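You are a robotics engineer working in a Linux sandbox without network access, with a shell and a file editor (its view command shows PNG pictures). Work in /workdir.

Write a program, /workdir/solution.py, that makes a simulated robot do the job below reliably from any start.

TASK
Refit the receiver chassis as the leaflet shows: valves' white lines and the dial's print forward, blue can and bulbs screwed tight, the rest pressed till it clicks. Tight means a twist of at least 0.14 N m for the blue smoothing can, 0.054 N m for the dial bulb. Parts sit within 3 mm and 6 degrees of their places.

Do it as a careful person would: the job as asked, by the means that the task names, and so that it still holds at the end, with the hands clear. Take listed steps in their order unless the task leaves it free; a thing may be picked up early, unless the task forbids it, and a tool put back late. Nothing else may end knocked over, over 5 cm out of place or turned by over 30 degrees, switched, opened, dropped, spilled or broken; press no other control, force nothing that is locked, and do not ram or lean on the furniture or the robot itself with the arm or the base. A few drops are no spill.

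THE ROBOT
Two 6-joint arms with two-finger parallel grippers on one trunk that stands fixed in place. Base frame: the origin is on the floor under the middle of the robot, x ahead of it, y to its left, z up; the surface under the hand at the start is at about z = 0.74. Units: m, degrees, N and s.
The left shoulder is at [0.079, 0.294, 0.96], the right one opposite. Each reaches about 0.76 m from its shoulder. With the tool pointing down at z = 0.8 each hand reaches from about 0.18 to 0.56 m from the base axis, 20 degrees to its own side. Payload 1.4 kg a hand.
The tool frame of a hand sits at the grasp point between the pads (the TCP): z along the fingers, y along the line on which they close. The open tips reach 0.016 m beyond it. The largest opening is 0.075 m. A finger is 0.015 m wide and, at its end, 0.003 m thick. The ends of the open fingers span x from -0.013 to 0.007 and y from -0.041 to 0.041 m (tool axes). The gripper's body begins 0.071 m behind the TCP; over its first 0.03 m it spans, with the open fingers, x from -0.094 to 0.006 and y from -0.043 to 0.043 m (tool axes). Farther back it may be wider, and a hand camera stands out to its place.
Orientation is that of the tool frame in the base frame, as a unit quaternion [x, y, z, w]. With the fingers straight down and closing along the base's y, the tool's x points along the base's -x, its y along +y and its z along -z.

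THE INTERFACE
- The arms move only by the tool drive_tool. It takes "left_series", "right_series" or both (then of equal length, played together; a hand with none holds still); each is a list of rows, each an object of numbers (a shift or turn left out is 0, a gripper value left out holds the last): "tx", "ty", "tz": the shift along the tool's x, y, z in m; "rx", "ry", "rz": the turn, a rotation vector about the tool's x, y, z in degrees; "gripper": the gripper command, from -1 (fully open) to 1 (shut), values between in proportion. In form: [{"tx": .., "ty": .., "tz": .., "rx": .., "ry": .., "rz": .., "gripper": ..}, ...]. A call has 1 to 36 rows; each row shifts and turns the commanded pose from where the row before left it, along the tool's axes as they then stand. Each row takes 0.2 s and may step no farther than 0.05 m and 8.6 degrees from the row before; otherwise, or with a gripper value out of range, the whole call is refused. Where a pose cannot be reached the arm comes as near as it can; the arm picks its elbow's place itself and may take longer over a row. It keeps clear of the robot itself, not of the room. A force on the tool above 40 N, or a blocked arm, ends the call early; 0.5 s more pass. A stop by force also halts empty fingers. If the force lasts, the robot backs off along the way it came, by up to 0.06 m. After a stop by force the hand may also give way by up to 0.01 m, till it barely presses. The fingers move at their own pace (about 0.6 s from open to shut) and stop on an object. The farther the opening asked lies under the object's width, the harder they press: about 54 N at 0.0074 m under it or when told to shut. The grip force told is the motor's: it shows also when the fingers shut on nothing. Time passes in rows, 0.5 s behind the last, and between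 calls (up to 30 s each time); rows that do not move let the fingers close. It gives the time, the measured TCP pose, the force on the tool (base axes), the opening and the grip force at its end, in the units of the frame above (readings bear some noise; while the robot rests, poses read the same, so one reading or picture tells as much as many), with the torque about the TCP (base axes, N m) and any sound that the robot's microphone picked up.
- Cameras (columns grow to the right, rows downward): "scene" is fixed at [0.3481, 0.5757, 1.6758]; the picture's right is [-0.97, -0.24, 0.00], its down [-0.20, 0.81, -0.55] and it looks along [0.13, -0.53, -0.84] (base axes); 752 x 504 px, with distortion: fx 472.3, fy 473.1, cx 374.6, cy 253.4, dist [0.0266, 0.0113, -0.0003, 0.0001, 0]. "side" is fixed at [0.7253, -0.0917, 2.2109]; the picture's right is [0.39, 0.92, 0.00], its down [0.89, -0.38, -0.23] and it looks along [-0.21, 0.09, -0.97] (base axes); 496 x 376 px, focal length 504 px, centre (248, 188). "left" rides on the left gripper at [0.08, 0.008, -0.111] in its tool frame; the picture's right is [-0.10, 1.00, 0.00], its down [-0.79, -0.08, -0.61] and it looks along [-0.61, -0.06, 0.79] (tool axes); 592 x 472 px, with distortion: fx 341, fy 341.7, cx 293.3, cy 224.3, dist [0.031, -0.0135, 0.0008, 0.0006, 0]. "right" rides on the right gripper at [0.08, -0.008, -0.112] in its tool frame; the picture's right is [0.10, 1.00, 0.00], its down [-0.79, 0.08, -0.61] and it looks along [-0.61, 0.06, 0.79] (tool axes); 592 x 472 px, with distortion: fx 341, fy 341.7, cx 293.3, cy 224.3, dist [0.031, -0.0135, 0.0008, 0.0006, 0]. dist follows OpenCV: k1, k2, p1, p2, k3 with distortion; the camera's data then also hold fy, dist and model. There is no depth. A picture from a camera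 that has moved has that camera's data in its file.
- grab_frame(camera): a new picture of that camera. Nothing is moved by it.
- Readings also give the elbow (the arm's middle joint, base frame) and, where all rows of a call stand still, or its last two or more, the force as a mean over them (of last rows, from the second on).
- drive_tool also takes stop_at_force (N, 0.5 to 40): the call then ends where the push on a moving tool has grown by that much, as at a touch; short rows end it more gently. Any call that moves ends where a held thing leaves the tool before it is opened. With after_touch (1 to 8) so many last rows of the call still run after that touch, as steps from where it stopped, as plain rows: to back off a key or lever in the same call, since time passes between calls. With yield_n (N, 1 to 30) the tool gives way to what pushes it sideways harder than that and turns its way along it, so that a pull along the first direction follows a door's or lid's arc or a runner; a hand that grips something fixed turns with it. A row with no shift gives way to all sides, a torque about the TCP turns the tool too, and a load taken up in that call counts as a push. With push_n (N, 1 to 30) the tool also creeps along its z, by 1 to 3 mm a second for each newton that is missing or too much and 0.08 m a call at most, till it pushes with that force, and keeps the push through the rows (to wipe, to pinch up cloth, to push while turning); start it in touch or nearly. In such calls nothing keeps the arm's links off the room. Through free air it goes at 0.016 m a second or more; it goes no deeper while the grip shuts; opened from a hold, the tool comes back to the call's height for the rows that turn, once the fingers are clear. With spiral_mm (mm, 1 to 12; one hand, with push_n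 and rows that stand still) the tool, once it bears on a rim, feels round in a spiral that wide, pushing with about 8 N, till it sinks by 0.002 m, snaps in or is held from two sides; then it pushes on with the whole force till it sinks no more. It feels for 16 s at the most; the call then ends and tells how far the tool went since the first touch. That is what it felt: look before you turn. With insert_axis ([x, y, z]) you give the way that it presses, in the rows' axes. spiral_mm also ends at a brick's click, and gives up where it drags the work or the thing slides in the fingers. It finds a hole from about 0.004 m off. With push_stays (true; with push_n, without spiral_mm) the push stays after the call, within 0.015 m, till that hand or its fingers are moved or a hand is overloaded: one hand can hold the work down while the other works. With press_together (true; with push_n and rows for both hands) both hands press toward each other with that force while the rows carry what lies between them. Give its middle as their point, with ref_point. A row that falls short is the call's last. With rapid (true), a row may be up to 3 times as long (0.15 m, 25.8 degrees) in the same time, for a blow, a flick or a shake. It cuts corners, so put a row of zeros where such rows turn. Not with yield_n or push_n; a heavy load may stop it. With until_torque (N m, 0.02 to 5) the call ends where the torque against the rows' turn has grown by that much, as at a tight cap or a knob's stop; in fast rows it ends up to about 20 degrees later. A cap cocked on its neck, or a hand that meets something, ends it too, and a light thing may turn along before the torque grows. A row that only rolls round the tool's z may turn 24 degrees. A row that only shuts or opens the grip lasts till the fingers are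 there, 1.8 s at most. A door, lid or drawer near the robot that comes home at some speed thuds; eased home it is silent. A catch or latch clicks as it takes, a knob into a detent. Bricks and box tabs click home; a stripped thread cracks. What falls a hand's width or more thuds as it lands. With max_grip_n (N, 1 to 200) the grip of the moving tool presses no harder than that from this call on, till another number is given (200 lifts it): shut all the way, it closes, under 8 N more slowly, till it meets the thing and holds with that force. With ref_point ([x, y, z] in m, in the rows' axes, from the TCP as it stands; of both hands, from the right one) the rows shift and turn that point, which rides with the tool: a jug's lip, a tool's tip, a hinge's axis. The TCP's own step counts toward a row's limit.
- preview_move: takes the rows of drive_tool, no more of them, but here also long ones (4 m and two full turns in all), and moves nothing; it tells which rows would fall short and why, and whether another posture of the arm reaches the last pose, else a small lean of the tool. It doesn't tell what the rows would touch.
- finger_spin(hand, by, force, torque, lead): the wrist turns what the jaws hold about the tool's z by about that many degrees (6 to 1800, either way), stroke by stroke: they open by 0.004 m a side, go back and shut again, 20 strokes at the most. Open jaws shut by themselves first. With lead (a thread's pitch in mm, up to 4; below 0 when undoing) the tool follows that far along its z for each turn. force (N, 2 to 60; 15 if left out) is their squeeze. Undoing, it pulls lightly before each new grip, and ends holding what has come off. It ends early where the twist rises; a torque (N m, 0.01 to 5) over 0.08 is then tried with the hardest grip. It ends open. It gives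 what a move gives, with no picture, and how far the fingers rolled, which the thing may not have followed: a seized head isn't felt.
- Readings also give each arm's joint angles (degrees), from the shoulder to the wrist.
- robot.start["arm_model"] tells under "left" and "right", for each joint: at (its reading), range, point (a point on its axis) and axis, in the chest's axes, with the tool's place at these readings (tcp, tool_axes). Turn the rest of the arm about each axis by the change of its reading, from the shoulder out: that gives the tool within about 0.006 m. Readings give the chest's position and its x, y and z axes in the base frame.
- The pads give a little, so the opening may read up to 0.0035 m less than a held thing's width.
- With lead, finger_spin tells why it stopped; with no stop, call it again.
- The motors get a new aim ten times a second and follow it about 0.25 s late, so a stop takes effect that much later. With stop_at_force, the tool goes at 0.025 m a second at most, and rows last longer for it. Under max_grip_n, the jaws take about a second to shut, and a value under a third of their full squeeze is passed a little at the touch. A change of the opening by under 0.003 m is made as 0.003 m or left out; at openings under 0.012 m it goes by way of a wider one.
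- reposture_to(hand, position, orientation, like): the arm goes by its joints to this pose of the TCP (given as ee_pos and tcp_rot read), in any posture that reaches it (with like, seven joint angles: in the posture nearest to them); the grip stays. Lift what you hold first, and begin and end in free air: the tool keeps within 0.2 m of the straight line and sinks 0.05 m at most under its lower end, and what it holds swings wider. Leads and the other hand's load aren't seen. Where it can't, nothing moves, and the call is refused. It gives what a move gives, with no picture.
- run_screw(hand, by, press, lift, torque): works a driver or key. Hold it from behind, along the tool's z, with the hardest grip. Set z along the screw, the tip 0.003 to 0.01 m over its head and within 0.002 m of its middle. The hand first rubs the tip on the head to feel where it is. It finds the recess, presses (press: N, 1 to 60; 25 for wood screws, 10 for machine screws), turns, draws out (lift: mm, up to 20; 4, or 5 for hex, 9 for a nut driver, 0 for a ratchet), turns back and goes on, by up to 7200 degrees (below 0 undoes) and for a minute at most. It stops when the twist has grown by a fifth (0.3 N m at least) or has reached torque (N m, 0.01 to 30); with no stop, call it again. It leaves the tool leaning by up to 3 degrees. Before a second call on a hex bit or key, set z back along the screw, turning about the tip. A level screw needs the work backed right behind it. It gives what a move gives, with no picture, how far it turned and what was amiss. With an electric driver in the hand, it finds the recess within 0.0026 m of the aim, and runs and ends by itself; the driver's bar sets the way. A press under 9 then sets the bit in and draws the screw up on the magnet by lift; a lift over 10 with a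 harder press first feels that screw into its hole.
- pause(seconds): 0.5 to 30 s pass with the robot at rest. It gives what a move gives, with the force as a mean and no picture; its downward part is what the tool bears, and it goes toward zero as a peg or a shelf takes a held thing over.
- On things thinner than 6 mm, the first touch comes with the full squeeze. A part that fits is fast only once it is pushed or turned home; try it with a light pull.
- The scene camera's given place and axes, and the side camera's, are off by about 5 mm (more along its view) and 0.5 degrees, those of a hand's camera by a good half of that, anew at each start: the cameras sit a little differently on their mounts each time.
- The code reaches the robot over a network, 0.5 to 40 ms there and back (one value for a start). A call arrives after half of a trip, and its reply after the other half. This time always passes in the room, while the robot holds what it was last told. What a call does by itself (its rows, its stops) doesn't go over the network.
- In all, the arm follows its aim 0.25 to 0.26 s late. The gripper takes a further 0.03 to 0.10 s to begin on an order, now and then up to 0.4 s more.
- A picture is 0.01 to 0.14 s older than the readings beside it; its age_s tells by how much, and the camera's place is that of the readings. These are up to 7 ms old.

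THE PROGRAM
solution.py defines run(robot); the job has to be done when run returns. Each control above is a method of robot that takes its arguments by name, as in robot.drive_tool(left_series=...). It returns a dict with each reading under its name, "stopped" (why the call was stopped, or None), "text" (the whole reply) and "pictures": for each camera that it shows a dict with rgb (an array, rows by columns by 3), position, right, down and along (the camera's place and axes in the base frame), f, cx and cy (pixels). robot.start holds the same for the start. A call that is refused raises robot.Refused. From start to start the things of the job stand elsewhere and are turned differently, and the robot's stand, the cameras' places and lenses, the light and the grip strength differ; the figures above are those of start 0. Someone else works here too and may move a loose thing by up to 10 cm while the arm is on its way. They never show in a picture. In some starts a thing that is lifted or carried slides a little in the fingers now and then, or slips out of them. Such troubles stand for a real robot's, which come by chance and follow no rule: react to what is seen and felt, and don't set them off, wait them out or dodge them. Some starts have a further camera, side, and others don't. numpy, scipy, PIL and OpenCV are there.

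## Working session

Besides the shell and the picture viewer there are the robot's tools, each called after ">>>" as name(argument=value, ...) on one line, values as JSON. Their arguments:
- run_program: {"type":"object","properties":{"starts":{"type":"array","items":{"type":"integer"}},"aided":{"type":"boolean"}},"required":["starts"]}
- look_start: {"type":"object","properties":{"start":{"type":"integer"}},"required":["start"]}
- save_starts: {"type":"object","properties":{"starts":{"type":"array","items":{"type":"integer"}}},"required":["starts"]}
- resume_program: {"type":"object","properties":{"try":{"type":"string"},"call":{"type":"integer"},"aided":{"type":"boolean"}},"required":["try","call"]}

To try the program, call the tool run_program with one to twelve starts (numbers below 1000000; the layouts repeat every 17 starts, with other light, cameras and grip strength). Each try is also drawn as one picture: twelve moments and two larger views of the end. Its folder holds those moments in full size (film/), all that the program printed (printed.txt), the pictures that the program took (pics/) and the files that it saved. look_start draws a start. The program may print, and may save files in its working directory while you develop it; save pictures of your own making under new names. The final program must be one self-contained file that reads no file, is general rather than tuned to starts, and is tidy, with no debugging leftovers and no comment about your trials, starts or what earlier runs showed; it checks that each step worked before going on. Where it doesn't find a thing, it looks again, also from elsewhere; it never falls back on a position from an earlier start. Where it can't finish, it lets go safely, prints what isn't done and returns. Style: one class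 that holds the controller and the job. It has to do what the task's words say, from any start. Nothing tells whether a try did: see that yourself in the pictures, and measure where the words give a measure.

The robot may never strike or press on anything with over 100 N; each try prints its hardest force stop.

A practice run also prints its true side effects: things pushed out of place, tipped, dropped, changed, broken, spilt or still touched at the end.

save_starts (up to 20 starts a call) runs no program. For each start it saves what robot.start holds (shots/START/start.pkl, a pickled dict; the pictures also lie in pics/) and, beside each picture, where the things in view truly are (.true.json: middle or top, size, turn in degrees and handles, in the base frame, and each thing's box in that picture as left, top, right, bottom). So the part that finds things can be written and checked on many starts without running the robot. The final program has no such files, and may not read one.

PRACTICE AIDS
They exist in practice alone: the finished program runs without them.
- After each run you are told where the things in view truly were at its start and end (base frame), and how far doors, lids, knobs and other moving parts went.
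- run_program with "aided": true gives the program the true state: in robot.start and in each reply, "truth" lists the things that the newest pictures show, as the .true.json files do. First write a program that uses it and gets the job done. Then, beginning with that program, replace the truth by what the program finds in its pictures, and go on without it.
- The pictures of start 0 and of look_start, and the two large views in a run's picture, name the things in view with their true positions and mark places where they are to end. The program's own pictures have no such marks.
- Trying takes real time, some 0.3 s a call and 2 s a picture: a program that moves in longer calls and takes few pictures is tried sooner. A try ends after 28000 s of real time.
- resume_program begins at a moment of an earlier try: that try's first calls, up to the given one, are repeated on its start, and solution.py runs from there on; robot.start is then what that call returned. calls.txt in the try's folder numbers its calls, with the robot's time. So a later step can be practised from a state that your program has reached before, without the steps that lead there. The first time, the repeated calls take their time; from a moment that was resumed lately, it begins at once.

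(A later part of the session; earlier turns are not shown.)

```bash
cd /workdir && ls && wc -l src/* && cat build.sh && cat src/zz_run.txt
```

```text
__pycache__
arg.txt
ba0.py
ba1.py
build.sh
camposes.pkl
cl.py
core.py
dev.py
ed.py
fr.npy
lg.sh
lib0.py
log.txt
mont.py
off0.py
params.pkl
pics
pmodel.py
runs
sec.sh
shots
solution.py
src
src_021
src_025
src_030
st.py
start0
t1.py
t10.py
t11.py
t12.py
t13.py
t14.py
t15.py
t16.py
t17.py
t18.py
t2.py
t3.py
t4.py
t5.py
t6.py
t7.py
t8.py
t9.py
tab.py
tq.py
tr.py
v
x1.py
x2.py
xdrop.py
xfull.py
zo.py
zoom.py
  480 src/a_geom.py
  207 src/b_models.py
   43 src/c0_head.py
  153 src/c_track.py
  128 src/d_move.py
   98 src/e_look.py
  145 src/f_find.py
   92 src/g_plan.py
  212 src/h_work.py
   88 src/j_job.py
    4 src/zz_run.txt
 1650 total
#!/bin/bash
# build.sh [extra files appended]
cd /workdir; cat src/a_geom.py src/b_models.py src/c0_head.py src/c_track.py src/d_move.py $(ls src/[e-z]_*.py 2>/dev/null) > core.py; cat core.py "$@" > solution.py; python -m py_compile solution.py


def run(robot):
    ChassisRefit(robot).run()
```

```bash
cd /workdir && cat src/a_geom.py src/b_models.py
```

```text
import itertools
from contextlib import suppress
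from functools import partial
from types import SimpleNamespace as Data

import cv2
import numpy as np
from scipy.spatial import ConvexHull
from scipy.spatial.distance import cdist
from scipy.spatial.transform import Rotation

MM = 0.001
DEG = np.pi / 180
UP = np.array([0.0, 0.0, 1.0])
HANDS = ("left", "right")


# ---------------------------------------------------------------- rigid frames

def rot(vector):
    return cv2.Rodrigues(np.asarray(vector, float))[0]


def rotvec(matrix):
    return Rotation.from_matrix(matrix).as_rotvec()


def frame(rotation=None, origin=(0, 0, 0)):
    out = np.eye(4)
    if rotation is not None:
        out[:3, :3] = rotation
    out[:3, 3] = origin
    return out


def level(origin, yaw=0.0):
    """An upright frame, turned by yaw degrees."""
    return frame(rot(UP * yaw * DEG), origin)


def inv(pose):
    return frame(pose[:3, :3].T, -pose[:3, :3].T @ pose[:3, 3])


def carry(pose, points):
    return np.asarray(points) @ pose[:3, :3].T + pose[:3, 3]


def nudge(six):
    """The frame of a shift and a rotation vector."""
    return frame(rot(six[3:]), six[:3])


def as_six(pose):
    return np.r_[pose[:3, 3], rotvec(pose[:3, :3])]


def adjoint(pose):
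    """Turns a small nudge of this frame into the same motion in the room's axes."""
    turn = pose[:3, :3]
    return np.block([[turn, np.cross(pose[:3, 3], turn.T).T], [0 * turn, turn]])


def shifted(pose, by):
    return frame(pose[:3, :3], pose[:3, 3] + by)


def apart(first, second):
    """How far two frames are from each other: millimetres and degrees."""
    six = as_six(inv(first) @ second)
    return length(six[:3]) / MM, length(six[3:]) / DEG


def heading_of(vector):
    return np.arctan2(vector[1], vector[0]) / DEG


def yaw_of(pose):
    return heading_of(pose[:, 0])


def tilt_of(pose):
    return np.arccos(np.clip(pose[2, 2], -1, 1)) / DEG


def wrap(degrees):
    return (degrees + 180) % 360 - 180


def length(vectors):
    return np.linalg.norm(vectors, axis=-1)


def unit(vectors):
    return vectors / (length(vectors)[..., None] + 1e-12)


# ---------------------------------------------------------------- solids
# A shape is a list of solids. Each solid carries points along its edges, one
# row each: place, tangent, the two faces' normals, crease flag, edge length.

def edge_rows(points, tangents, first, second, crease, step):
    columns = [np.broadcast_to(c, points.shape) for c in (points, tangents, first, second)]
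    return np.hstack(columns + [np.tile([float(crease), step], (len(points), 1))])


def lathe(colour, profile, at=(0, 0, 0), trust=1.0, shiny=False):
    """An upright turned solid. The profile (mm) runs (radius, height) from the
    bottom up the outside; a third entry changes the colour from there on. A
    shiny solid may look lighter or darker than what lies behind it."""
    at = np.array(at) * MM
    rz = np.array([p[:2] for p in profile], float) * MM
    colours = []
    for point in profile[:-1]:
        colour = point[2] if len(point) > 2 else colour
        colours.append(colour)
    run = np.diff(rz, axis=0)
    normal = unit(run[:, ::-1] * [1, -1])
    rows = []
    for i, (radius, height) in enumerate(rz):
        if radius < 0.5 * MM:
            continue
        a, b = max(i - 1, 0), min(i, len(run) - 1)
        count = int(2 * np.pi * radius / MM) + 4
        angle = np.arange(count) * 2 * np.pi / count
        out = np.c_[np.cos(angle), np.sin(angle), 0 * angle]
        crease = a == b or normal[a] @ normal[b] < 0.55 or colours[a] != colours[b]
        rows.append(edge_rows(at + out * radius + UP * height, np.cross(UP, out),
                              out * normal[a, 0] + UP * normal[a, 1],
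                              out * normal[b, 0] + UP * normal[b, 1],
                              crease, 2 * np.pi * radius / count))
    middle = (rz[:, 1].min() + rz[:, 1].max()) / 2
    return Data(planes=None, at=at, rz=rz[:-1], run=run, normal=normal, trust=trust, shiny=shiny,
                colours=np.array(colours, float), edges=np.vstack(rows),
                centre=at + UP * middle, reach=length(rz - [0, middle]).max())


def hull(colour, corners, trust=1.0):
    """The convex solid over the corners (mm)."""
    corners = np.array(list(corners), float) * MM
    mesh = ConvexHull(corners)
    rows = []
    for a, neighbours in enumerate(mesh.neighbors):
        for k, b in enumerate(neighbours):
            first, second = mesh.equations[a, :3], mesh.equations[b, :3]
            if b < a or first @ second > 0.99999:
                continue
            p, q = corners[np.sort(np.delete(mesh.simplices[a], k))]
            count = int(length(q - p) / MM) + 1
            points = p + np.outer((np.arange(count) + 0.5) / count, q - p)
            rows.append(edge_rows(points, unit(q - p), first, second, first @ second < 0.55,
                                  length(q - p) / count))
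    centre = (corners.min(0) + corners.max(0)) / 2
    return Data(planes=np.unique(mesh.equations.round(8), axis=0), trust=trust, shiny=False,
                colours=np.array([colour], float), edges=np.vstack(rows),
                centre=centre, reach=length(corners - centre).max())


def block(colour, xs, ys, zs, at=(0, 0, 0), trust=1.0):
    return hull(colour, np.array(list(itertools.product(xs, ys, zs))) + at, trust)


def hit_solid(solid, eye, rays):
    """Where unit rays meet a solid: distance, surface normal and colour."""
    if solid.planes is not None:
        normals = solid.planes[:, :3]
        slope = rays @ normals.T
        t = -(normals @ eye + solid.planes[:, 3]) / np.where(slope == 0, 1e-12, slope)
        entry = np.where(slope < 0, t, -np.inf)
        near, far = entry.max(1), np.where(slope >= 0, t, np.inf).min(1)
        return (np.where((near < far) & (near > 0), near, np.inf), normals[entry.argmax(1)],
                np.repeat(solid.colours, len(rays), 0))
    o = eye - solid.at
    nr, nz = solid.normal.T
    dx, dy, dz = rays.T[:, :, None]
    rest = (solid.normal * solid.rz).sum(1) - nz * o[2]
    a = nr ** 2 * (dx ** 2 + dy ** 2) - (nz * dz) ** 2 + 1e-15
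    b = nr ** 2 * (o[0] * dx + o[1] * dy) + rest * nz * dz
    root = np.sqrt(np.maximum(b * b - a * (nr ** 2 * (o[0] ** 2 + o[1] ** 2) - rest ** 2), 0))
    t = np.stack([(-b - root) / a, (-b + root) / a])
    r = np.hypot(o[0] + t * dx, o[1] + t * dy) - solid.rz[:, 0]
    z = o[2] + t * dz - solid.rz[:, 1]
    along = (r * solid.run[:, 0] + z * solid.run[:, 1]) / (solid.run ** 2).sum(1)
    on = (np.abs(r * nr + z * nz) < 1e-6) & (along >= 0) & (along <= 1) & (t > 0)
    t = np.where(on, t, np.inf).min(0)
    face, t = t.argmin(1), t.min(1)
    out = unit((o + np.minimum(t, 9)[:, None] * rays) * [1, 1, 0])
    return t, out * nr[face, None] + UP * nz[face, None], solid.colours[face]


def cast(scene, rays):
    """Trace unit rays through a scene {name: (shape, pose in the camera)}: for
    each the distance, the shaded colour and the number of the thing met."""
    depth, owner = np.full(len(rays), np.inf), np.full(len(rays), -1)
    colour = np.tile(np.array(BACKDROP, float), (len(rays), 1))
    for number, (shape, pose) in enumerate(scene.values()):
        eye, local = inv(pose)[:3, 3], rays @ pose[:3, :3]
        for solid in shape:
            to = solid.centre - eye
            near = np.flatnonzero(np.maximum(local @ to, 0) ** 2 > to @ to - solid.reach ** 2)
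            if len(near):
                t, normal, paint = hit_solid(solid, eye, local[near])
                front = t < depth[near]
                near = near[front]
                depth[near], owner[near] = t[front], number
                colour[near] = paint[front] * (0.72 + 0.28 * normal[front, 2:])
    return depth, colour, owner


def contour(solid, eye):
    """The creases and silhouette of a solid that face the eye: place, tangent, length."""
    rows = solid.edges
    view = eye - rows[:, :3]
    first, second = (view * rows[:, 6:9]).sum(1) > 0, (view * rows[:, 9:12]).sum(1) > 0
    found = [rows[(first != second) | (first & (rows[:, 12] > 0))][:, [0, 1, 2, 3, 4, 5, 13]]]
    if solid.planes is None:
        o = eye - solid.at
        for (r, z), (dr, dz) in zip(solid.rz, solid.run):
            cosine = (r + dr / dz * (o[2] - z)) / np.hypot(o[0], o[1]) if dz > 1e-5 else 2
            if abs(cosine) < 1:
                count = int(np.hypot(dr, dz) / MM) + 1
                along = (np.arange(count)[:, None] + 0.5) / count
                for angle in np.arctan2(o[1], o[0]) + np.arccos(cosine) * np.array([-1, 1]):
                    out = np.array([np.cos(angle), np.sin(angle), 0])
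                    run = out * dr + UP * dz
                    found.append(np.c_[solid.at + out * r + UP * z + along * run,
                                       np.tile(np.r_[unit(run), length(run) / count], (count, 1))])
    return np.vstack(found)


# ---------------------------------------------------------------- pictures

def make_view(picture, camera):
    """A picture with its lens, its given place and its colour gradients."""
    u, _, v = np.linalg.svd(np.array([picture["right"], picture["down"], picture["along"]]).T)
    return softened(Data(image=np.asarray(picture["rgb"], np.float32), camera=camera + " camera",
                         pose=frame(u @ v, picture["position"]),
                         focal=np.float32([picture["f"], picture.get("fy", picture["f"])]),
                         centre=np.float32([picture["cx"], picture["cy"]]),
                         dist=np.float32(picture.get("dist", np.zeros(5)))), 0.7)


def softened(view, blur):
    image = cv2.GaussianBlur(view.image, (0, 0), blur)
    slope = [cv2.Sobel(image, cv2.CV_32F, *order, scale=0.125) for order in ((1, 0), (0, 1))]
    size = np.sqrt((slope[0] ** 2 + slope[1] ** 2).sum(2))
    return Data(**{**vars(view), "image": image, "slope": slope, "size": size,
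                   "grain": 1.0 + 1.5 * float(np.percentile(size[::3, ::3], 35))})


def painted_out(view, points):
    """The view without the thing that these points (in the camera) outline."""
    mask = np.zeros(view.size.shape, np.uint8)
    cv2.fillConvexPoly(mask, cv2.convexHull(project(view, points).round().astype(np.int32)), 1)
    image = cv2.inpaint(view.image.astype(np.uint8), cv2.dilate(mask, np.ones((5, 5))), 3, cv2.INPAINT_TELEA)
    return softened(Data(**{**vars(view), "image": image.astype(np.float32)}), 0.1)


def project(view, points):
    depth = np.maximum(points[..., 2], 1e-3)
    x, y = np.clip(points[..., 0] / depth, -1.5, 1.5), np.clip(points[..., 1] / depth, -1.5, 1.5)
    k1, k2, p1, p2 = view.dist[:4]
    r = x * x + y * y
    k = 1 + k1 * r + k2 * r * r
    bent = [x * k + 2 * p1 * x * y + p2 * (r + 2 * x * x), y * k + p1 * (r + 2 * y * y) + 2 * p2 * x * y]
    return np.stack(bent, -1) * view.focal + view.centre


def lens_slope(view, points):
    """How pixels move with their points: (point, 2, 3)."""
    here = project(view, points)
    return np.stack([project(view, points + step) - here for step in np.eye(3) * 1e-5], -1) / 1e-5


def rays_of(view, pixels):
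    flat = ((np.asarray(pixels, float) - view.centre) / view.focal).reshape(-1, 1, 2)
    flat = cv2.undistortPoints(flat, np.eye(3), view.dist).reshape(-1, 2)
    return unit(np.c_[flat, np.ones(len(flat))])


def in_picture(view, pixels, margin=3):
    return ((pixels > margin) & (pixels < np.array(view.size.shape[::-1]) - 1 - margin)).all(-1)


def sample(image, pixels):
    return cv2.remap(image, pixels.astype(np.float32), None, cv2.INTER_LINEAR)


def expected_edges(view, scene, name, spacing):
    """The edge points of one thing that the camera should see, about spacing
    pixels apart, with their normals and the change of colour across them."""
    shape, pose = scene[name]
    eye = inv(pose)[:3, 3]
    rows = [contour(solid, eye) for solid in shape]
    solid = np.repeat(np.arange(len(shape)), [len(r) for r in rows])
    trust, rows = np.array([s.trust for s in shape])[solid], np.vstack(rows)
    points = carry(pose, rows[:, :3])
    pixels = project(view, points)
    run = project(view, carry(pose, rows[:, :3] + rows[:, 3:6] * rows[:, 6:])) - pixels
    walked = np.cumsum(length(run) * trust * (in_picture(view, pixels) & (points[:, 2] > 0.02)))
    keep = np.flatnonzero(np.diff(walked // spacing, prepend=0))
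    if not len(keep):
        return None
    pixels, normals = pixels[keep], unit(run[keep, ::-1] * [1, -1])
    sides = rays_of(view, np.r_[pixels - 0.8 * normals, pixels + 0.8 * normals])
    depth, colour, owner = (np.array(np.split(a, 2)) for a in cast(scene, sides))
    away = length(points[keep])
    step = colour[1] - colour[0]
    shiny = np.array([s.shiny for s in shape])[solid[keep]] & (owner[0] != owner[1])
    weight = np.clip(length(step) / 70, 0.5 * shiny, 1)
    seen = (depth.min(0) > 0.985 * away - 0.003) & (owner == list(scene).index(name)).any(0) & (weight > 0.17)
    if not seen.any():
        return None
    return Data(points=rows[keep[seen], :3], pixels=pixels[seen], normals=normals[seen],
                step=unit(step[seen]), weight=weight[seen], open=((owner < 0).any(0) | shiny)[seen])


def edge_response(view, edges, pixels, strict=False):
    """How strongly the picture changes as expected at pixels (edge, trial, 2):
    the plain gradient, and its share of all change there (at most 1)."""
    across = sum(sample(view.slope[k], pixels) * edges.normals[:, None, k, None] for k in (0, 1))
    plain = (across * edges.step[:, None]).sum(2)
    if not strict:
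        plain = np.where(edges.open[:, None], length(across), plain)
    return plain, plain / (sample(view.size, pixels) + view.grain)


def match_edges(view, edges, pixels, reach):
    """Seek each edge along its normal: the offset in pixels and how sure it is."""
    offsets = np.arange(-reach - 0.5, reach + 0.6, 0.5)
    plain, share = edge_response(view, edges, pixels[:, None] + offsets[:, None] * edges.normals[:, None])
    before, here, after = plain[:, :-2], plain[:, 1:-1], plain[:, 2:]
    sure = np.where((here >= before) & (here > after) & (share[:, 1:-1] > 0.3), share[:, 1:-1], 0)
    best = (sure * np.exp(-0.5 * (offsets[1:-1] / reach) ** 2)).argmax(1)
    row = np.arange(len(best))
    low, high = plain[row, np.maximum(best - 1, 0)], plain[row, np.minimum(best + 3, len(offsets) - 1)]
    fine = np.clip(0.5 * (high - low) / np.maximum(2 * here[row, best] - low - high, 1e-6), -0.5, 0.5)
    return offsets[best + 1] + fine, sure[row, best]


# ---------------------------------------------------------------- arms

# An arm's errors: six joint offsets, four sags (per N m), and the misalignment of its foot.
ARM_ERRORS = np.r_[np.zeros(6), np.array([0.04, 0.12, 0.3, 1.2]) * DEG, np.zeros(6)]
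ARM_SPREAD = np.r_[np.array([0.7, 0.7, 1, 1.5, 1.8, 2, 0.05, 0.1, 0.3, 0.7]) * DEG, [2.5 * MM] * 3, [0.7 * DEG] * 3]
PLAY = np.array([1.5, 1.5, 1.5, 0.3, 0.3, 0.3])
STIFFNESS = np.array([80, 80, 80, 10, 10, 10]) * DEG
< truncated lines 348-405 >
...ack([chain(arm, solve_arm(arm, pose)[0])[2][2:], pose[:3, 3]])
    return np.linspace(points[:-1], points[1:], 6).reshape(-1, 3)


def bent(arm, aim, by=0):
    """The pose that results when the joints are turned on from this one, within their ranges."""
    joints = np.clip(solve_arm(arm, aim)[0] + by, arm.range[:, 0] + 0.3, arm.range[:, 1] - 0.3)
    joints[2] = max(joints[2], STRETCHED)
    return chain(arm, joints)[0]


def shaken(arm, aims):
    """These poses with a wiggle of the joints that fades at the end: it lets their friction go."""
    sizes = [0.4] * (len(aims) - 1) + [1, 0.8, 0.6, 0.45, 0.3, 0.15, 0]
    return [bent(arm, aims[min(k, len(aims) - 1)], WIGGLE * size * (-1) ** (len(aims) - 1 - k))
            for k, size in enumerate(sizes)]


def loaded(arm, aim, force, point, torque=(0, 0, 0)):
    """The aim that makes the soft joints, held at a pose, bear on a point with this force and torque."""
    _, axes, points = chain(arm, solve_arm(arm, aim)[0])
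    return bent(arm, aim, (np.cross(axes, point - points) @ force + axes @ torque) / STIFFNESS)


def leaning(yaw, lean):
    """The tool's orientation with level jaws, leaning from straight down toward the heading yaw."""
    return rot(yaw * DEG * UP) @ rot((0, -lean * DEG, 0)) @ np.diag([-1.0, 1.0, -1.0])


def reading(reply, hand):
    return frame(Rotation.from_quat(reply[hand + "_tcp_rot"]).as_matrix(), reply[hand + "_ee_pos"])


def other_than(hand):
    return HANDS[hand == HANDS[0]]


def fingers_of(hand):
    return [hand + " first finger", hand + " second finger"]


def straight(start, end, step, turn=7):
    """Poses on the straight way, at most step metres and turn degrees apart."""
    shift, spin = end[:3, 3] - start[:3, 3], rotvec(end[:3, :3] @ start[:3, :3].T)
    count = int(max(length(shift) / step, length(spin) / DEG / turn)) + 1
    return [frame(rot(spin * u) @ start[:3, :3], start[:3, 3] + shift * u)
            for u in np.arange(1, count + 1) / count]


def swung(arm, start, end, step, turn=7):
    """Poses on the way that turns all joints evenly."""
    first, last = solve_arm(arm, start)[0], solve_arm(arm, end)[0]
    way = [start] + [chain(arm, joints)[0] for joints in np.linspace(first, last, 120)[1:-1]] + [end]
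    poses = [start]
    for here, beyond in zip(way, way[1:]):
        six = as_six(inv(poses[-1]) @ beyond)
        if length(six[:3]) > step or length(six[3:]) > turn * DEG:
            poses += straight(poses[-1], here, step, turn)
    return poses[1:] + straight(poses[-1], end, step, turn)


def eased(arm, pose, point, spare):
    """The pose, leaning out or in about a point as far as it takes to have that much reach to spare."""
    axis, best = unit(np.cross(pose[:3, 3] - arm.points[0], UP)), (-np.inf, pose)
    for lean in sorted(np.arange(-45, 45, 0.5), key=abs):
        leant = frame(rot(axis * lean * DEG), point) @ shifted(pose, -point)
        best = max(best, (solve_arm(arm, leant)[1], leant), key=lambda tried: tried[0])
        if best[0] >= spare:
            break
    return best[1]


def raised(arm, pose, height):
    """The pose lifted to a height, leaning as the reach there demands."""
    lifted = shifted(pose, UP * (height - pose[2, 3]))
    return eased(arm, lifted, lifted[:3, 3], 3)


# ---------------------------------------------------------------- what the things look like
# Sizes in mm. Every thing has its origin under its middle, x to its back, y to the left.

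STEEL, BROWN, IVORY, ZINC = (150, 148, 138), (50, 26, 18), (215, 208, 188), (95, 88, 78)
BRASS, BLACK, MAT, WOOD = (165, 118, 25), (32, 31, 29), (65, 95, 68), (175, 132, 88)
COPPER, BLUE, GREEN, CREAM = (170, 70, 25), (35, 58, 135), (25, 95, 55), (225, 200, 150)
TIN, RED, GOLD, GREY = (175, 172, 160), (185, 28, 22), (170, 128, 32), (118, 116, 114)
GRIPPER, BACKDROP = (45, 43, 40), (175, 155, 125)

TABLE_Z = 0.74
DECK, BACK_ROW, MIDDLE_ROW, FRONT_ROW = 42, 58.7, -9.3, -71.3


def white_line(top):
    return [block(IVORY, (-15.5, -15.3), (-1.55, 1.55), (25.8, top)), block(IVORY, (-13.2, -13), (-1.55, 1.55), (11, 17.8))]


def valve(colour, height):
    return [lathe(BROWN, [(0, 0), (12.9, 0), (12.9, 17.8, colour), (14.9, 25.8), (15.25, height / 2 + 6),
                          (13.7, height - 19.7), (10.1, height - 10.8), (3.2, height - 6.2, BRASS),
                          (3.2, height - 0.4), (0, height - 0.4)])] + white_line(height - 31)


GLASS_VALVE = [lathe(BROWN, [(0, 0), (12.9, 0), (12.9, 17.8), (0, 17.8)]),
               lathe((110, 105, 92), [(12.9, 17.8), (14.9, 25.8), (15.25, 52), (14.4, 77), (0, 77)], trust=0),
               lathe((75, 68, 60), [(14.4, 77), (12.3, 84), (7, 90), (0, 92)], trust=0.5, shiny=True)] + white_line(67)
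SCREEN = [lathe(TIN, [(20.1, 0), (20.1, 62), (17.4, 62, (70, 68, 62)), (17.4, 0)], shiny=True)]
COIL_CAN = [lathe(BROWN, [(0, 0), (7.7, 0), (9.7, 2), (9.7, 9, COPPER), (16.7, 9.2), (16.7, 63), (15, 66),
                          (3, 66, BLACK), (0, 66)])]
BLUE_CAN = [lathe(ZINC, [(0, 0), (6.5, 0), (8.5, 2), (8.5, 9.5, BLUE), (15.8, 9.7), (15.8, 67), (13, 70, STEEL), (0, 70)])]
DRUM = [lathe(BRASS, [(0, 0), (5.5, 0), (6, 0.5), (6, 11.7, CREAM), (25, 11.7), (25, 16.8, BLACK), (25, 18.8, CREAM),
                      (25, 23.8), (5.8, 23.8, BRASS), (0, 23.8)])]
PLUG = [lathe(BRASS, [(0, 0), (5, 0), (7, 2), (7, 8.3, GREEN), (10.8, 8.3), (10.8, 24), (9.8, 25), (0, 25)])]
BULB = [lathe(BRASS, [(0, 0), (1.5, 0), (4.6, 3.2), (4.6, 14), (0, 14)]),
        lathe((195, 190, 175), [(5.1, 14), (7.7, 19), (7.3, 26.7), (4.5, 31), (0, 31)], shiny=True)]
DIAL = [block((24, 26, 20), (-2, 2), (-74.8, 74.8), (0, 56)), block(RED, (-2.4, -2.2), (-2, 2), (2, 54)),
        *(block(GOLD, (-2.2, -2), (y - 0.9, y + 0.9), (2.4, 53.6), trust=0.5) for y in (-70.3, 70.3)),
        *(block(GOLD, (-2.2, -2), (-69.4, 69.4), (z - 0.9, z + 0.9), trust=0.3) for z in (3.3, 52.7))]
STAND = [block(WOOD, (-19.8, 19.8), (-50, 50), (0, 17.7))]
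LEAFLET = [hull((205, 190, 165), [(x, y, z) for y in (-212, 212) for x, z in ((0, 2), (3, 0), (146, 262), (149, 260))], 0.3)]
BENCH = [block(MAT, (-400, 400), (-480, 480), (-1, 0), trust=0.15),
         block(WOOD, (-700, 420), (-520, -472), (0, 700), trust=0)]


def part(shape, hand, seat, rest, rim, width, grip, pad=4, over=0, keyed=False, clicks=True, twist=0.0,
         turns=np.arange(-180, 180, 7.5), skews=(0,), backs=(0,)):
    opening = max(width + 14, 28) * MM
    return Data(**locals())


# The leaflet's steps, in their order. seat: where the part's foot ends on the chassis; rest and
# rim: the heights at which it stands loosely and at which it enters; width and grip: across the
# jaws, and the height to hold it at; pad: how far beyond the TCP it is held; over: how far it
# slides down a valve before it enters; twist: the torque that counts as tight.
PARTS = {
    "gold valve": part(valve(GOLD, 82), "left", (BACK_ROW, -2, 42.3), 50.5, 54, 30.5, 44, keyed=True),
    "red valve": part(valve(RED, 82), "left", (BACK_ROW, 128, 42.3), 50.5, 54, 30.5, 44, keyed=True),
    "first screen": part(SCREEN, "left", (BACK_ROW, 128, 42), 44, 54, 40, 46, over=72),
    "second screen": part(SCREEN, "left", (BACK_ROW, -2, 42), 44, 54, 40, 46, over=72),
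    "first coil can": part(COIL_CAN, "right", (BACK_ROW, 63, 42.5), 44, 52, 33.5, 52),
    "second coil can": part(COIL_CAN, "right", (BACK_ROW, -67.1, 42.5), 44, 52, 33.5, 52),
    "black valve": part(valve(BLACK, 86), "left", (MIDDLE_ROW, -66, 42.3), 50.5, 54, 30.5, 46, keyed=True),
    "glass valve": part(GLASS_VALVE, "left", (MIDDLE_ROW, -2, 42.3), 50.5, 54, 30.5, 50, keyed=True),
    "grey valve": part(valve(GREY, 74), "left", (MIDDLE_ROW, 62, 42.3), 50.5, 54, 30.5, 40, keyed=True),
    "blue can": part(BLUE_CAN, "right", (MIDDLE_ROW, -130, 42.7), 48, 53, 31.6, 56, twist=0.14),
    "tuning drum": part(DRUM, "left", (MIDDLE_ROW, 128, 71), 72, 82, 50, 20, pad=9),
    "voltage plug": part(PLUG, "right", (FRONT_ROW, -142, 42), 44, 51, 21.4, 20, pad=12),
    "first bulb": part(BULB, "right", (FRONT_ROW, 102, 56), 59.5, 66.5, 15, 23, pad=10, twist=0.054),
    "second bulb": part(BULB, "right", (FRONT_ROW, -102, 56), 59.5, 66.5, 15, 23, pad=10, twist=0.054),
    "dial glass": part(DIAL, "right", (-73.3, 0, 42), 42, 66, 4, 49, keyed=True, clicks=False, turns=(-90, 90),
                       skews=range(-20, 21, 4), backs=(0, 35)),
}

# The racks, and the places (mm) of the holes that are cut in them for the parts.
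RACKS = {
    "valve tray": {"gold valve": (-64, -33), "red valve": (0, -33), "black valve": (64, -33),
                   "tuning drum": (-64, 33), "grey valve": (0, 33), "glass valve": (64, 33)},
    "can tray": {"second bulb": (-64, -33), "blue can": (0, -33), "second coil can": (64, -33),
                 "first bulb": (-64, 33), "voltage plug": (0, 33), "first coil can": (64, 33)},
    "dial stand": {"dial glass": (0, 0)},
}
HOLE_FLOOR = 6
SCREW_GRIP = 42  # N: the pads slip before a thread can strip
SLIDE, SWIVEL = (2, 0.3, 7, 0.5, 1, 0.5), (3, 0.3, 7, 1, 7, 1)  # mm and degrees: how a part may shift between the pads
SCREENS = ["first screen", "second screen"]
NOWHERE = level((0, 0, -500))


def tray_shape(rack):
    shape = [block(WOOD, (-92, 92), (-60, 60), (0, 15))]
    for name, hole in RACKS[rack].items():
        radius = PARTS[name].shape[0].rz[2, 0] / MM + 1
        shape.append(lathe((110, 78, 45), [(radius, 15.1), (0, 15.1)], hole + (0,), trust=0.7))
    return shape


def chassis_shape():
    def ring(colour, name, outer, inner, top, floor=()):
        return lathe(colour, [(outer, DECK), (outer, top), (inner + 1.3, top), (inner, top - 1.3), (inner, DECK + 0.2), *floor],
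                     PARTS[name].seat[:2] + (0,))

    tuner = (MIDDLE_ROW, 128, 0)
    shape = [block(STEEL, (-94, 94), (-161.5, 161.5), (4.2, DECK), trust=0.5),
             block((125, 112, 95), (-22, 22), (-22, 22), (69.3, 70.8), tuner),
             block((80, 75, 65), (-22, 22), (-22, 22), (DECK, 43.5), tuner, trust=0.3),
             lathe((70, 65, 60), [(17, DECK), (17, 69.3)], tuner, trust=0),
             lathe(BRASS, [(2.9, 70.8), (2.9, 81.1), (1.9, 82.1), (0, 82.1)], tuner),
             block(BLACK, (33.9, 87.4), (-157.9, -104.3), (47.9, 73.7)),
             block(BLACK, (38, 83.4), (-154, -108.3), (73.7, 88), trust=0),
             ring(ZINC, "blue can", 14.9, 8.2, 52.9), ring(BROWN, "voltage plug", 12.8, 7.7, 51)]
    shape += [ring(BROWN, name, 16.9, 13.5, 53.8, [(0, DECK + 0.2)]) for name in PARTS if "valve" in name]
    shape += [ring(IVORY, name, 17, 9.8, 51.7) for name in PARTS if "coil" in name]
    for side in (1, -1):
        shape.append(lathe(BROWN, [(6.7, DECK), (6.7, 55.8, BRASS), (7.5, 55.8), (7.5, 66.6),
                                   (4.7, 66.6, BROWN), (4.7, 55.8), (0, 55.8)], (FRONT_ROW, side * 102, 0)))
        shape += [block(BLACK, (face * 2.8, face * 5.4), (side * 62.1, side * 79.5), (DECK, 65.9), (-73.3, 0, 0))
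                  for face in (1, -1)]
    return shape


def finger_shape(side):
    tip = [(3.7, 0.2, 15.7), (-7.1, 0.2, 17.2), (3.7, 2.6, 15.7), (-7.1, 2.6, 17.2)]
    knuckle = [(3.7, 0.2, -11), (3.7, 7.4, -11), (-19.3, 0.2, 4.2), (-19.3, 4.2, 4.2)]
    root = [(3.7, 24.3, -51.6), (-54.9, 0.2, -51.6), (-54.9, 20, -51.6), (3.7, 0.2, -51.6)]
    return [hull(GRIPPER, np.array(tip + knuckle) * [1, side, 1]),
            hull(GRIPPER, np.array(knuckle + root) * [1, side, 1]),
            block(GRIPPER, (-70, 4), (0, side * 25), (-70, -50), trust=0)]


CHASSIS = chassis_shape()
PALM = [block(GRIPPER, (-94, 7), (-50, 50), (-110, -59), trust=0)]
FINGERS = {side: finger_shape(side) for side in (1, -1)}


def fixture(shape, hands, xs, ys, yaws=(0, -22, 22)):
    return Data(shape=shape, hands=hands, places=[level((x, y, TABLE_Z), yaw) for yaw in yaws for y in ys for x in xs])


# What stands on the bench, which hands look at it, and the middles of the fields in which it is sought.
FIELD = (35, 35, 0, 0, 0, 4)
POSTURES = [(0, 0), (180, 0), *itertools.product((90, 70, 110), range(0, 360, 18))]
FIXTURES = {
    "chassis": fixture(CHASSIS, HANDS, (0.57, 0.39, 0.75), (0, -0.18, 0.18)),
    "leaflet": fixture(LEAFLET, (), (0.75,), (0, -0.18, 0.18)),
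    "valve tray": fixture(tray_shape("valve tray"), ("left",), (0.52, 0.34, 0.7), (0.2, 0.38)),
    "first screen": fixture(SCREEN, ("left",), (0.52, 0.34, 0.7), (0.38, 0.2, 0.02), (0,)),
    "second screen": fixture(SCREEN, ("left",), (0.52, 0.34, 0.7), (0.38, 0.2, 0.02), (0,)),
    "can tray": fixture(tray_shape("can tray"), ("right",), (0.52, 0.34, 0.7), (-0.2, -0.38)),
    "dial stand": fixture(STAND, ("right",), (0.52, 0.34, 0.7), (-0.38, -0.2), range(-135, -20, 22)),
}


def outline_points(shape, every):
    return np.vstack([solid.edges[::every, :3] for solid in shape])


FINGER_POINTS = np.vstack([outline_points(FINGERS[1][:1], 5), outline_points(FINGERS[1][1:], 10)])
BODY_POINTS = np.vstack([
    outline_points(PALM + [block(GRIPPER, (-78, -10), (-34, 34), (-200, -110))], 14),
    outline_points([block(GRIPPER, (-10, 85), (-10, 10), (-127, -117))], 9),
    carry(frame(rot((0, -38 * DEG, 0)), np.array([88, 0, -121]) * MM),
          outline_points([block(GRIPPER, (-13, 13), (-21, 21), (-13, 13))], 5))])


def hand_points(gap):
    """Points on the hand and its camera, for keeping clear of things."""
    finger = FINGER_POINTS + [0, gap / 2, 0]
    return np.vstack([finger, finger * [1, -1, 1], BODY_POINTS])


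def distance_to(solid, points):
    if solid.planes is not None:
        beyond = points @ solid.planes[:, :3].T + solid.planes[:, 3]
    else:
        ends = np.vstack([solid.rz, solid.rz + solid.run])
        x, y, z = (points - solid.at).T
        beyond = np.c_[np.hypot(x, y) - ends[:, 0].max(), z - ends[:, 1].max(), ends[:, 1].min() - z]
    return length(np.maximum(beyond, 0)) + np.minimum(beyond.max(1), 0)


def clearance(obstacles, points, enough=0.05):
    """The least distance from the points to the obstacles (shape, inverse pose)."""
    for shape, back in obstacles:
        local = carry(back, points)
        for solid in shape:
            near = local[length(local - solid.centre) < solid.reach + max(enough, 0)]
            if len(near):
                enough = min(enough, distance_to(solid, near).min())
    return enough


def hold_on(spec, lean, turn, back=0, shallow=0):
    """The tool's pose against a part that it holds, so many mm short of its middle and nearer the tips."""
    pads = level(UP * spec.grip * MM, turn) @ frame(leaning(0, lean), (-back * MM, 0, 0))
    return pads @ level(np.array([4, 0, -spec.pad - shallow]) * MM)


def middle_of(shape):
    return UP * outline_points(shape, 4)[:, 2].max() / 2


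def resting(shape, spot, tilt, yaw):
    """The pose of a thing that rests with its middle over a spot, its top tilted toward the heading yaw."""
    pose = level((0, 0, 0), yaw) @ frame(rot((0, tilt * DEG, 0))) @ level(-middle_of(shape))
    return shifted(pose, spot - UP * carry(pose, outline_points(shape, 4))[:, 2].min())
```

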